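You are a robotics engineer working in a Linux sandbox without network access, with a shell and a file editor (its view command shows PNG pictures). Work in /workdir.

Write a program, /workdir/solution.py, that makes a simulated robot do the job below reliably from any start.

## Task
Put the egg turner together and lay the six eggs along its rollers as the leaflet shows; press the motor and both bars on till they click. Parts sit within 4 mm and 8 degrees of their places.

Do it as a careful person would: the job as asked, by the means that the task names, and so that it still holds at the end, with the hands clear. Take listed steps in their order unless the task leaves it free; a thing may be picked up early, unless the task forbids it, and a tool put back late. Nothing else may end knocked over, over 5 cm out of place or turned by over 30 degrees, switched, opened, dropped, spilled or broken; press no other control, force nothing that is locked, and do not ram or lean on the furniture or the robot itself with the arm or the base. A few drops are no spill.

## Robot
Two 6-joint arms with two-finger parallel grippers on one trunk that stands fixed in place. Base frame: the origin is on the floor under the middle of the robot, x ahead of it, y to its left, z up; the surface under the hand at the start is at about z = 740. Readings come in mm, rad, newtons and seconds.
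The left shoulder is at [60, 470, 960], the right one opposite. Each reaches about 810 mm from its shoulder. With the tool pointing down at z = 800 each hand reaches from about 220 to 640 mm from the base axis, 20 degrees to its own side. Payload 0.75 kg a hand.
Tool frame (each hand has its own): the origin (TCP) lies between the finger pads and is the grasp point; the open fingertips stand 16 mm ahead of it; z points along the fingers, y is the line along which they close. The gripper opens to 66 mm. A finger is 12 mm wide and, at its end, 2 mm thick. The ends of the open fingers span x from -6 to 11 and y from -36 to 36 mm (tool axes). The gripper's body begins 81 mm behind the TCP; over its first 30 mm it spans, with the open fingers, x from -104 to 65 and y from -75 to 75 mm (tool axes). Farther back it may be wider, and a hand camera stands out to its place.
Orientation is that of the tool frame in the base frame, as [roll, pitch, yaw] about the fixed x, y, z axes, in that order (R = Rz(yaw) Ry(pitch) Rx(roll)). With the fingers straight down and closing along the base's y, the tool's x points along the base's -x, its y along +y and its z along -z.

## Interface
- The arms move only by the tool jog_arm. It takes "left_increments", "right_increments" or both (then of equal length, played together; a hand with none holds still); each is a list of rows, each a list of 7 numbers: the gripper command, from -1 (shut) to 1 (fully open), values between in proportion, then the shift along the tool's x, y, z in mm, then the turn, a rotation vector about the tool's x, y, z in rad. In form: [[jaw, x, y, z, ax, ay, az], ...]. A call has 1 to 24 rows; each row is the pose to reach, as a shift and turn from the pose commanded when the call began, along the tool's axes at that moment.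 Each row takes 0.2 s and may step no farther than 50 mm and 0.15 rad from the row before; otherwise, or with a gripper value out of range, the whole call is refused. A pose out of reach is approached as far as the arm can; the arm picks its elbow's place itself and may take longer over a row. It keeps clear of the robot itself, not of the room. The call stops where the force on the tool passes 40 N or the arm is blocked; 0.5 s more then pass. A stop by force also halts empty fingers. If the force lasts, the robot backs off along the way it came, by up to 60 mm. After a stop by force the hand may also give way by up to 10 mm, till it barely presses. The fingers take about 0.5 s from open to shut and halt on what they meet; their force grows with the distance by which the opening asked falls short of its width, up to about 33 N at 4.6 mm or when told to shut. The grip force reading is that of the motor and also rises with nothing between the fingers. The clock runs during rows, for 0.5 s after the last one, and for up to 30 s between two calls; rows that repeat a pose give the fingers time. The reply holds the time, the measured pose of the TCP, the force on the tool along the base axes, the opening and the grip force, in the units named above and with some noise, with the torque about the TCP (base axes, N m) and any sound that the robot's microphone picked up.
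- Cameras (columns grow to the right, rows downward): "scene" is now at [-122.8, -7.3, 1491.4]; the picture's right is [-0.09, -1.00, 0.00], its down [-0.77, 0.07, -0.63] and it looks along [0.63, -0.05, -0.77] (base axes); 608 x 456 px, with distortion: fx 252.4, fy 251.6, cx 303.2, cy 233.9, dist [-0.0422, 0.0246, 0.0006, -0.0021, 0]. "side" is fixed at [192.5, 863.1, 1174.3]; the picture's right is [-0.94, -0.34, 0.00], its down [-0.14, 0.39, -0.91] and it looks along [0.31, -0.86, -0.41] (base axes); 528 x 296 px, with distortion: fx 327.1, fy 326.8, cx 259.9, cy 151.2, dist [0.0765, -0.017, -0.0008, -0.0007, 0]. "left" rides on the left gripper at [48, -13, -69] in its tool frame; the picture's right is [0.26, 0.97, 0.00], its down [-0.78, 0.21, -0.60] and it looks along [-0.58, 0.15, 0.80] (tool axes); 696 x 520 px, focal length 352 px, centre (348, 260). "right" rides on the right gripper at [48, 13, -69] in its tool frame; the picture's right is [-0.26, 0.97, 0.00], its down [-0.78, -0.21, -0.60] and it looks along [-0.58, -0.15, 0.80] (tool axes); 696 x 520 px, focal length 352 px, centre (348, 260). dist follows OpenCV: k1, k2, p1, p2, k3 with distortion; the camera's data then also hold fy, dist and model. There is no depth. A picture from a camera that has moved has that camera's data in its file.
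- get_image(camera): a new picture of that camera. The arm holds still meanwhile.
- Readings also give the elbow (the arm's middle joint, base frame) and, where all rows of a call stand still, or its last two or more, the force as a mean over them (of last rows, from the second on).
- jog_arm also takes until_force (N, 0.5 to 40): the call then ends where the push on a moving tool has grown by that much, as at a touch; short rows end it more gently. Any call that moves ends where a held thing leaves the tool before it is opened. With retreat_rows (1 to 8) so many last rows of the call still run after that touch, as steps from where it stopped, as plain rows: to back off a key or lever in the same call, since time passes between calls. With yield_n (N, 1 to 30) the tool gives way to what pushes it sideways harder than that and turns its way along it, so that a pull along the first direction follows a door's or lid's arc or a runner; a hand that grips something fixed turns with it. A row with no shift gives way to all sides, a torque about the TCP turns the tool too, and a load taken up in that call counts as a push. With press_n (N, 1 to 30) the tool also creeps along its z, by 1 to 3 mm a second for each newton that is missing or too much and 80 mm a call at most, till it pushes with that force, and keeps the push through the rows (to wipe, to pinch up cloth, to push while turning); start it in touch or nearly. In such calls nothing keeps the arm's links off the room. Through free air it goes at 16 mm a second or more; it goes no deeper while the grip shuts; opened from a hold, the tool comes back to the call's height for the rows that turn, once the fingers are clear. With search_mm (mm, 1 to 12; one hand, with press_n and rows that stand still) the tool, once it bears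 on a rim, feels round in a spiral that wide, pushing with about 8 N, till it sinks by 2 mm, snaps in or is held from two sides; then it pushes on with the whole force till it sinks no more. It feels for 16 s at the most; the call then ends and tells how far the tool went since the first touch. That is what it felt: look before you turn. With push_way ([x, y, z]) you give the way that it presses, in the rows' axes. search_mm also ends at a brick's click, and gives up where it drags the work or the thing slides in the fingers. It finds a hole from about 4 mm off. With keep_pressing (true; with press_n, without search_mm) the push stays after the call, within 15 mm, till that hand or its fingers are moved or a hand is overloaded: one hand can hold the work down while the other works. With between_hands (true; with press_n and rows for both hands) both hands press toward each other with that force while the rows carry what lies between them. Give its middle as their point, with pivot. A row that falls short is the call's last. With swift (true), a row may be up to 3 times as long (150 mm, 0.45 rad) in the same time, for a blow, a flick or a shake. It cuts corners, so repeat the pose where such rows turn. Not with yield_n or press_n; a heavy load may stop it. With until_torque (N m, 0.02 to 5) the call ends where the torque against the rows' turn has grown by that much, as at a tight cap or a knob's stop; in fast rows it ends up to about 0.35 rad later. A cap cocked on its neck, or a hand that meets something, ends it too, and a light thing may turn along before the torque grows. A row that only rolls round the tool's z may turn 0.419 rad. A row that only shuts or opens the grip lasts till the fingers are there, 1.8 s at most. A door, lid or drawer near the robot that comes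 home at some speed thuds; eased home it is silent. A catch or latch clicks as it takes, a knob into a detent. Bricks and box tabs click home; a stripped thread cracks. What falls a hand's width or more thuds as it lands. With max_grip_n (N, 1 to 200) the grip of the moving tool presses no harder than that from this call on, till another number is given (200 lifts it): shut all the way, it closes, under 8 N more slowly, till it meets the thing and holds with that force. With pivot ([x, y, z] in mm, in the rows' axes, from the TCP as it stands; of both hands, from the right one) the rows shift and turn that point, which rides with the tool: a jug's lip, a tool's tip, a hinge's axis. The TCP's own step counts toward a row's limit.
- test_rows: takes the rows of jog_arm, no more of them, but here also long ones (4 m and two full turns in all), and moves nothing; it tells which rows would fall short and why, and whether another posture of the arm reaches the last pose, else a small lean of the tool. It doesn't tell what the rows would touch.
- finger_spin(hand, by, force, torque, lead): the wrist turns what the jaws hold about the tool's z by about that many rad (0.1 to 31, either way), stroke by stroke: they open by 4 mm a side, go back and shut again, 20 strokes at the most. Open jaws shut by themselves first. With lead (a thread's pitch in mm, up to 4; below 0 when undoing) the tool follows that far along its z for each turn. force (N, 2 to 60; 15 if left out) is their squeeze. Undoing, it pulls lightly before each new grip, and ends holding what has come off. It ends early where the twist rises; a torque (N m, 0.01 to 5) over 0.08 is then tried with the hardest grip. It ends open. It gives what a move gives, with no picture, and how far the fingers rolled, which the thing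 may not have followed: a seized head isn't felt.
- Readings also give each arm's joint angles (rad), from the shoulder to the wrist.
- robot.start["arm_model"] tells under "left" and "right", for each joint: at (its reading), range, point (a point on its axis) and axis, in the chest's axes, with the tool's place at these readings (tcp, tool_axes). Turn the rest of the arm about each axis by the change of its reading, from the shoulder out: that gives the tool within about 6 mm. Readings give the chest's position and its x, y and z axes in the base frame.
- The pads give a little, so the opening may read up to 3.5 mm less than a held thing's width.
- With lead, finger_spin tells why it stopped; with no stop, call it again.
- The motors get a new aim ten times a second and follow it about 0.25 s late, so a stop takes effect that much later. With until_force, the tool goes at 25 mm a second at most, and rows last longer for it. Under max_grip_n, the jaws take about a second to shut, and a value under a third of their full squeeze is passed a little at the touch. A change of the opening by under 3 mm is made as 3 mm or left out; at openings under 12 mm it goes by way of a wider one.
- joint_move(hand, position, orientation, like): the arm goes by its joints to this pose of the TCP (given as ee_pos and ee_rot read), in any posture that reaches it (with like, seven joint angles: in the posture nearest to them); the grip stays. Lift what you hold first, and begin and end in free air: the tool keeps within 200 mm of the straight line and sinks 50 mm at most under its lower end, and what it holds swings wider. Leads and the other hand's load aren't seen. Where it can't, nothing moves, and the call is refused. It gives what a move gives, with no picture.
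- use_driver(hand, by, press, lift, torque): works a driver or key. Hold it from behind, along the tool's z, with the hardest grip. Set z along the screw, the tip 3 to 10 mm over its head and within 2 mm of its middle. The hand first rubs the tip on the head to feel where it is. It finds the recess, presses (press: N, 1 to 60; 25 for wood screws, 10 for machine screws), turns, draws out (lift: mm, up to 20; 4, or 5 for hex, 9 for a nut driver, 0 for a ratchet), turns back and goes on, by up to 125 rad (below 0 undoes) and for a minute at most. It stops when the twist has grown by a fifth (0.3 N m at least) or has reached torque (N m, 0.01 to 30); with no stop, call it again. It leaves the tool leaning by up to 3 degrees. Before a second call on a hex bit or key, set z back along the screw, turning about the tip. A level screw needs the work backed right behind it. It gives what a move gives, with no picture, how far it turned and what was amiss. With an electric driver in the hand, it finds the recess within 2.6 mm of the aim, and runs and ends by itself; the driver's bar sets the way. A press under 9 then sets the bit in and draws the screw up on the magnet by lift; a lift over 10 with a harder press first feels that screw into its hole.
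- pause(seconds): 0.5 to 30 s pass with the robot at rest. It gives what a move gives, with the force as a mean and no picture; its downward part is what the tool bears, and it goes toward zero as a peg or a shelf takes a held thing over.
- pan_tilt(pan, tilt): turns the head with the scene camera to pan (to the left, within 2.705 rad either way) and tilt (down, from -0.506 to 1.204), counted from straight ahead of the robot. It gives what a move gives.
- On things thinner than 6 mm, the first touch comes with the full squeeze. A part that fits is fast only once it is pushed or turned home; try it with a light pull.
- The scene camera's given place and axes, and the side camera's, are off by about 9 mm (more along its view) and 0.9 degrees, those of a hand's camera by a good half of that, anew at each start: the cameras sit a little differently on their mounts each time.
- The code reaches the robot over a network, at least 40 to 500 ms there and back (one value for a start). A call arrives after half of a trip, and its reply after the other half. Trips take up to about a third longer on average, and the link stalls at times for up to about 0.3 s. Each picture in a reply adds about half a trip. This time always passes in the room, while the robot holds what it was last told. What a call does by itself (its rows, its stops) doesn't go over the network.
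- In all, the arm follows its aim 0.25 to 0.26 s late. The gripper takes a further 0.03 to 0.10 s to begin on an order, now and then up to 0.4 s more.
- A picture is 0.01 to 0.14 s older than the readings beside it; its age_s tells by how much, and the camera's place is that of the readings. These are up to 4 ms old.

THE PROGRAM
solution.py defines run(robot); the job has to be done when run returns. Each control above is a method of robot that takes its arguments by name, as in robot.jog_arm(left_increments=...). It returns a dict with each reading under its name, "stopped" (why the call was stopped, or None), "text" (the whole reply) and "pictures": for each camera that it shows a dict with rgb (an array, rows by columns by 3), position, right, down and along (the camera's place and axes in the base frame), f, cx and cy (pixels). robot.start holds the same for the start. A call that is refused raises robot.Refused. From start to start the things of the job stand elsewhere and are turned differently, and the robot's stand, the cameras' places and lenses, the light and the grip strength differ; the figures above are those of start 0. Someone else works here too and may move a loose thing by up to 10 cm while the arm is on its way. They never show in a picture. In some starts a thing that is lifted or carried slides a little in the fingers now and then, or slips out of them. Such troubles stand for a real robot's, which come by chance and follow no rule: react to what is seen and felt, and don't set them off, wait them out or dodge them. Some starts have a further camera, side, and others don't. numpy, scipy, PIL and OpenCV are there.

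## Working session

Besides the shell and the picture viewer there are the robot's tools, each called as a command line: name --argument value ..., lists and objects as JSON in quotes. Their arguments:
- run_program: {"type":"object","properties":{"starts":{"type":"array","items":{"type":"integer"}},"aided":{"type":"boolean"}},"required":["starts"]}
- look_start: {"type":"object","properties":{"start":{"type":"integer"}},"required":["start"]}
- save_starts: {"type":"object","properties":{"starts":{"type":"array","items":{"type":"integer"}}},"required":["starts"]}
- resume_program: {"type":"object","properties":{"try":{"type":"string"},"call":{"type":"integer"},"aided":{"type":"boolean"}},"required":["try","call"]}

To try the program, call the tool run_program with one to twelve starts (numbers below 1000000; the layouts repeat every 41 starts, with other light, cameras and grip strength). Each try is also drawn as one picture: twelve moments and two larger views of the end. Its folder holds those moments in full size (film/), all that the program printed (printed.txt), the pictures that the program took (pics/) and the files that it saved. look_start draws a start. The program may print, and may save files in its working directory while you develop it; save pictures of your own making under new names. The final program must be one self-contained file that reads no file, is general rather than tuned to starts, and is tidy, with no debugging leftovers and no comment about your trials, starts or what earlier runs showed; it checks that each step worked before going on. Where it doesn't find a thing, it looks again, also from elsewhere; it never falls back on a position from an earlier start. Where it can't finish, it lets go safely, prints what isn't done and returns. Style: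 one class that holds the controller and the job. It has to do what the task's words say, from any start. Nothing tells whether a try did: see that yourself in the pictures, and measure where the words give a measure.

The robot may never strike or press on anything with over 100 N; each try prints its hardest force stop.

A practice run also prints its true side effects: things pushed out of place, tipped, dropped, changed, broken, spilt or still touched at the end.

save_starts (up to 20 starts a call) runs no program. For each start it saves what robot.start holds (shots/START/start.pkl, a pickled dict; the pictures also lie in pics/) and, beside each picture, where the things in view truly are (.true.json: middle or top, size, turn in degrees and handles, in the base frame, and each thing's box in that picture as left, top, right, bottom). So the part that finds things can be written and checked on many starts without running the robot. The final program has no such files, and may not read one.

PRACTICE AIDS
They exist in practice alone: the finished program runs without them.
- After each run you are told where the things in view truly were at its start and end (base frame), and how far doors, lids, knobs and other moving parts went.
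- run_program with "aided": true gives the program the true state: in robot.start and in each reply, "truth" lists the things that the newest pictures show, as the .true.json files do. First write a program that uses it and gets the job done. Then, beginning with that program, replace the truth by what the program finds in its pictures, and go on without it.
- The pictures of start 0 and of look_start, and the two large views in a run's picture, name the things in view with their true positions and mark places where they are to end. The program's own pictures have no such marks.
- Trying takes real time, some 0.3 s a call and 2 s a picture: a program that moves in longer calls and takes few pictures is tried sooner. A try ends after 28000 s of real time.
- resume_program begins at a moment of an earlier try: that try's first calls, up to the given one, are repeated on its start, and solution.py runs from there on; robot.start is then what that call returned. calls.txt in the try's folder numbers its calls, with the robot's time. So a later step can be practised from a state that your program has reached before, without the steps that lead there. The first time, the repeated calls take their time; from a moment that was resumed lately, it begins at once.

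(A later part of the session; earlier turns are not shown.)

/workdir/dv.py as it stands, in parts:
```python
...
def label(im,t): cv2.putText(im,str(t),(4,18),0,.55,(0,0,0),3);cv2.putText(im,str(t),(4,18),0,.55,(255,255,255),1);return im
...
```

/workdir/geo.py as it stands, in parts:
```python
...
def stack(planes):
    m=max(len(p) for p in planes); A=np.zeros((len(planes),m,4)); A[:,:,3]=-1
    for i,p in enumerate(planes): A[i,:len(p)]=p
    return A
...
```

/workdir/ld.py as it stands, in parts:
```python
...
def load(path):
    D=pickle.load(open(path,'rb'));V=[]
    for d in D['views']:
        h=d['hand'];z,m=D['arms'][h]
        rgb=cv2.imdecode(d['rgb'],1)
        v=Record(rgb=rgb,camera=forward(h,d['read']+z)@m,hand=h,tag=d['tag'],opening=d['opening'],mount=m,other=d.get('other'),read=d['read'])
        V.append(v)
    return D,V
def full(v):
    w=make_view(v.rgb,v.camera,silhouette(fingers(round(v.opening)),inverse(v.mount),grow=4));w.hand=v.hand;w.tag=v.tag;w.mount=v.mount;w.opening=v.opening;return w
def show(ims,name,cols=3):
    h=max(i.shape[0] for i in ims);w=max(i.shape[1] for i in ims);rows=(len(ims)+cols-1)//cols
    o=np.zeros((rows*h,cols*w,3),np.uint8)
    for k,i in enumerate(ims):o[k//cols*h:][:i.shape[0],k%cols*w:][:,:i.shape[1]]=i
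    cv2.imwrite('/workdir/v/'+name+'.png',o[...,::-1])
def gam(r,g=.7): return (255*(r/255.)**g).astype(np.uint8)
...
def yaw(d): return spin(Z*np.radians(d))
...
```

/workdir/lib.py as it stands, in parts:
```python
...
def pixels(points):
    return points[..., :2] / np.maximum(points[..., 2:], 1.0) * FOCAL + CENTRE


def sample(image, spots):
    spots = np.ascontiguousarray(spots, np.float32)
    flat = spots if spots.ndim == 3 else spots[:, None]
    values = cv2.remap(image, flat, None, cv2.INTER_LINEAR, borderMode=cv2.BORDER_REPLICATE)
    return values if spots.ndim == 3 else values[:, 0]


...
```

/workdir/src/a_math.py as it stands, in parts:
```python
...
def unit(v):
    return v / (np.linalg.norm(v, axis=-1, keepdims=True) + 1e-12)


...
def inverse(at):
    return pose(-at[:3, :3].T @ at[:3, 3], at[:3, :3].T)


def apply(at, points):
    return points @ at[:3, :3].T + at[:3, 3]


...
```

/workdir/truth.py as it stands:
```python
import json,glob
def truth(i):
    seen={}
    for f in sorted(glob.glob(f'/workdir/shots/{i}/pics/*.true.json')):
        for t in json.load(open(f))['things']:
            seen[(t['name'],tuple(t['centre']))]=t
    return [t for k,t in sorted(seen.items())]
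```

View /workdir/v/a.png

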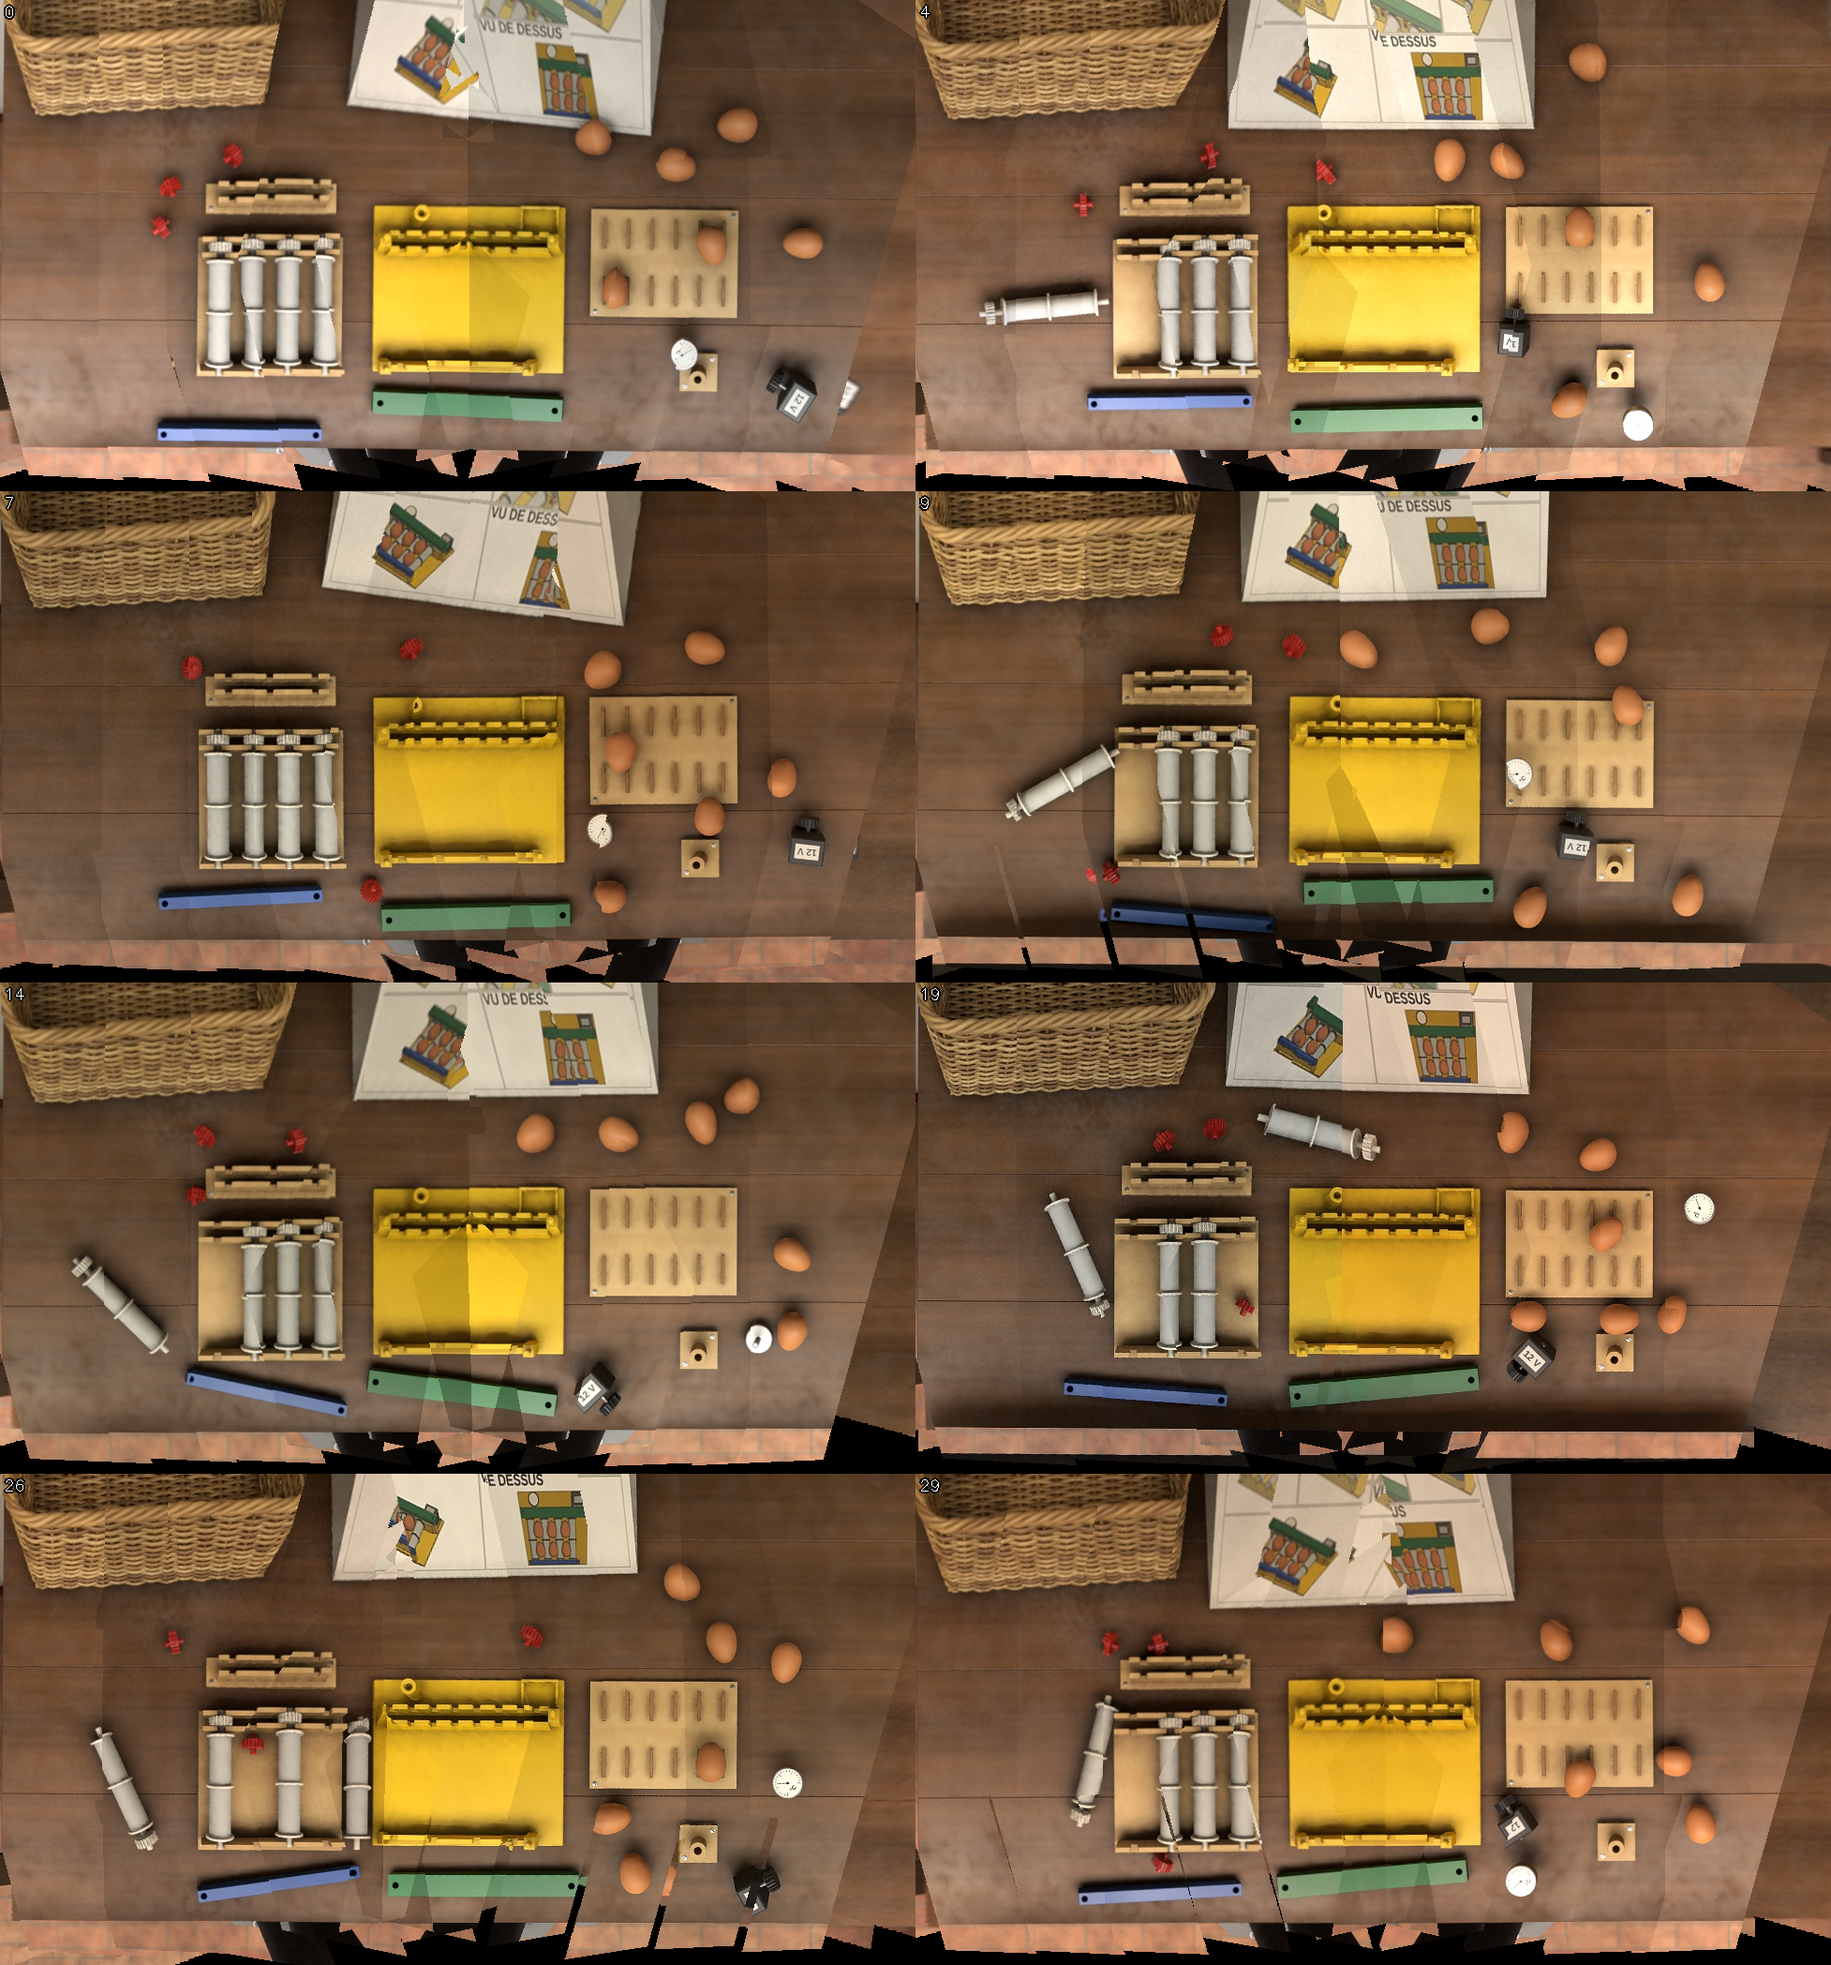

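```bash
cd /workdir
cat > cs.py <<'E'
from ld import *
from truth import truth
import matplotlib
E
python - <<'E'
import sys;sys.path.insert(0,'/workdir')
from ld import *
from truth import truth
S={}
for run,s in [('011',s) for s in (0,4,7,9,14,19,26,29)]+[('010',2),('010',15)]:
    D,V=load(f'runs/{run}_start{s}/data.pkl');f=D['frame'][:3,3];off=f-[466 if f[0]>440 else 416,round(f[1]/50)*50,740]
    T=[(t['name'],np.array(t['centre'])+off,t) for t in truth(s)]+[('wood',f+[39,-270,8],0),('wood',f+[-25,367,8],0),('wood',f+[-111,-340,8],0),('yellow',f+[0,0,8],0)]
    xs,ys=np.meshgrid(np.arange(f[0]-220,f[0]+215,4),np.arange(f[1]-620,f[1]+620,4));G=np.stack([xs,ys,0*xs+740],-1).reshape(-1,3)
    l=G-f;G=G[~((abs(l[:,1])<385)&(abs(l[:,0])<150))]
    for v in V:
        if v.tag!='survey':continue
        v=full(v);rgb=cv2.GaussianBlur(v.rgb.astype(np.float32),(0,0),1)+4
        def get(P):
            u=pixels(apply(inverse(v.camera),P));ok=(sample(v.blocked,np.round(u))==0)&(unit(v.camera[:3,3]-P)[:,2]>.65);return sample(rgb,u)[ok]
        tb=get(G);m=np.median(tb,0);S.setdefault('_m',[]).append(m[None]);S.setdefault('table',[]).append(tb/m)
        for n,c,t in T:
            if 'roller' in n: c=c+yaw(t['yaw']+90)[:,0]*20
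            if 'motor' in n: c=c+yaw(t['yaw']+90)[:,0]*11
            if 'therm' in n and t['tilt']==0: c=c+[0,0,18]
            r={'egg roller':9,'pullet egg':13,'idler gear':4,'turner motor':15,'dial thermometer':10}.get(n,4)
            S.setdefault(n+('_odd' if 'therm' in n and t['tilt'] else ''),[]).append(get(c+unit(np.random.randn(40,3))*r*[1,1,0 if r==10 else 1])/m)
for n,a in S.items():
    a=np.concatenate(a)
    F=np.log(np.c_[a[:,1],a[:,0]/a[:,1],a[:,2]/a[:,1]])
    print('%22s'%n,*[np.percentile(F[:,k],[1,10,50,90,99]) for k in range(3)])
E
```

```text
                    _m [4.05 4.18 4.31 4.51 4.64] [0.19 0.28 0.32 0.38 0.39] [-0.43 -0.41 -0.36 -0.29 -0.22]
                 table [-1.11 -0.28  0.    0.41  0.92] [-0.66 -0.13 -0.01  0.05  0.62] [-0.22 -0.08  0.01  0.15  0.54]
      dial thermometer [0.72 0.96 1.17 1.24 1.27] [-0.38 -0.34 -0.3  -0.27 -0.26] [0.24 0.26 0.29 0.34 0.38]
            egg roller [0.09 0.57 0.9  1.04 1.17] [-0.35 -0.31 -0.29 -0.26 -0.23] [0.16 0.2  0.26 0.31 0.32]
            idler gear [-1.47 -0.97 -0.62 -0.12  0.13] [0.34 0.56 0.93 1.16 1.3 ] [-0.16 -0.04  0.11  0.24  0.29]
            pullet egg [-0.14  0.2   0.49  0.66  0.75] [0.   0.06 0.11 0.17 0.24] [-0.29 -0.2  -0.13 -0.05  0.  ]
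          turner motor [-1.7  -1.17  0.2   1.08  1.17] [-0.35 -0.32 -0.28 -0.07  0.05] [-0.22  0.04  0.29  0.32  0.37]
         wide gear bar [0.56 0.64 0.73 0.81 0.84] [-0.78 -0.71 -0.66 -0.57 -0.55] [0.02 0.03 0.07 0.15 0.16]
                  wood [0.24 0.48 0.76 0.86 0.9 ] [-0.26 -0.14 -0.11 -0.09 -0.03] [-0.14 -0.1  -0.06 -0.01  0.27]
                yellow [0.85 0.89 0.94 1.01 1.08] [-0.23 -0.18 -0.11 -0.09 -0.03] [-1.21 -1.11 -1.02 -0.71 -0.62]
  dial thermometer_odd [-0.16  0.09  0.95  1.19  1.2 ] [-0.31 -0.31 -0.28 -0.18 -0.15] [0.13 0.18 0.29 0.33 0.34]
```

```bash
cd /workdir && cat > lf.py <<'E'
from ld import *
for s,e0,e1 in((4,None,None),(14,None,None)):
    D,V=load(f'runs/011_start{s}/data.pkl');f=D['frame'][:3,3];S=[full(v) for v in V if v.tag=='survey']
    def ncc(P):
        A=[];
        for v in S:
            u=pixels(apply(inverse(v.camera),P)).astype(np.float32);ok=cv2.remap(v.blocked,u,None,cv2.INTER_NEAREST,borderMode=cv2.BORDER_REPLICATE)==0
            g=cv2.remap(v.rgb[...,2].astype(np.float32),u,None,cv2.INTER_LINEAR);A.append((g-cv2.GaussianBlur(g,(0,0),5),cv2.erode(ok.astype(np.uint8),np.ones((15,15)))>0))
        r=[np.corrcoef(a[m&n],b[m&n])[0,1] for i,(a,m) in enumerate(A) for b,n in A[:i] if (m&n).sum()>2000]
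        return np.mean(r)
    R=[]
    for x0 in range(215,256,5):
      for an in range(40,86,3):
        t,y=np.meshgrid(np.arange(20,160,1.5),np.arange(-170,170,1.5));a=np.radians(an)
        R.append((round(ncc(f+np.stack([x0+t*np.cos(a),y,t*np.sin(a)],-1)),2),x0,an))
    print(sorted(R)[-3:])
v=S[3];
ims=[]
for z in(110,130,150):
  for v in S[2:4]:
    xs,ys=np.meshgrid(np.arange(f[0]+330,f[0]+200,-.7),np.arange(f[1]+650,f[1]+220,-.7),indexing='ij');P=np.stack([xs,ys,0*xs+740+z],-1)
    im=cv2.remap(gam(v.rgb),pixels(apply(inverse(v.camera),P)).astype(np.float32),None,cv2.INTER_LINEAR);im[int(85/.7),::5]=255;im[::5,int(380/.7)]=255;ims.append(label(im,z))
show(ims,'a',2)
E
python lf.py
```

```text
[(np.float64(0.69), 225, 64), (np.float64(0.79), 225, 61), (np.float64(0.82), 220, 58)]
[(np.float64(0.55), 240, 58), (np.float64(0.56), 240, 61), (np.float64(0.57), 245, 64)]
```

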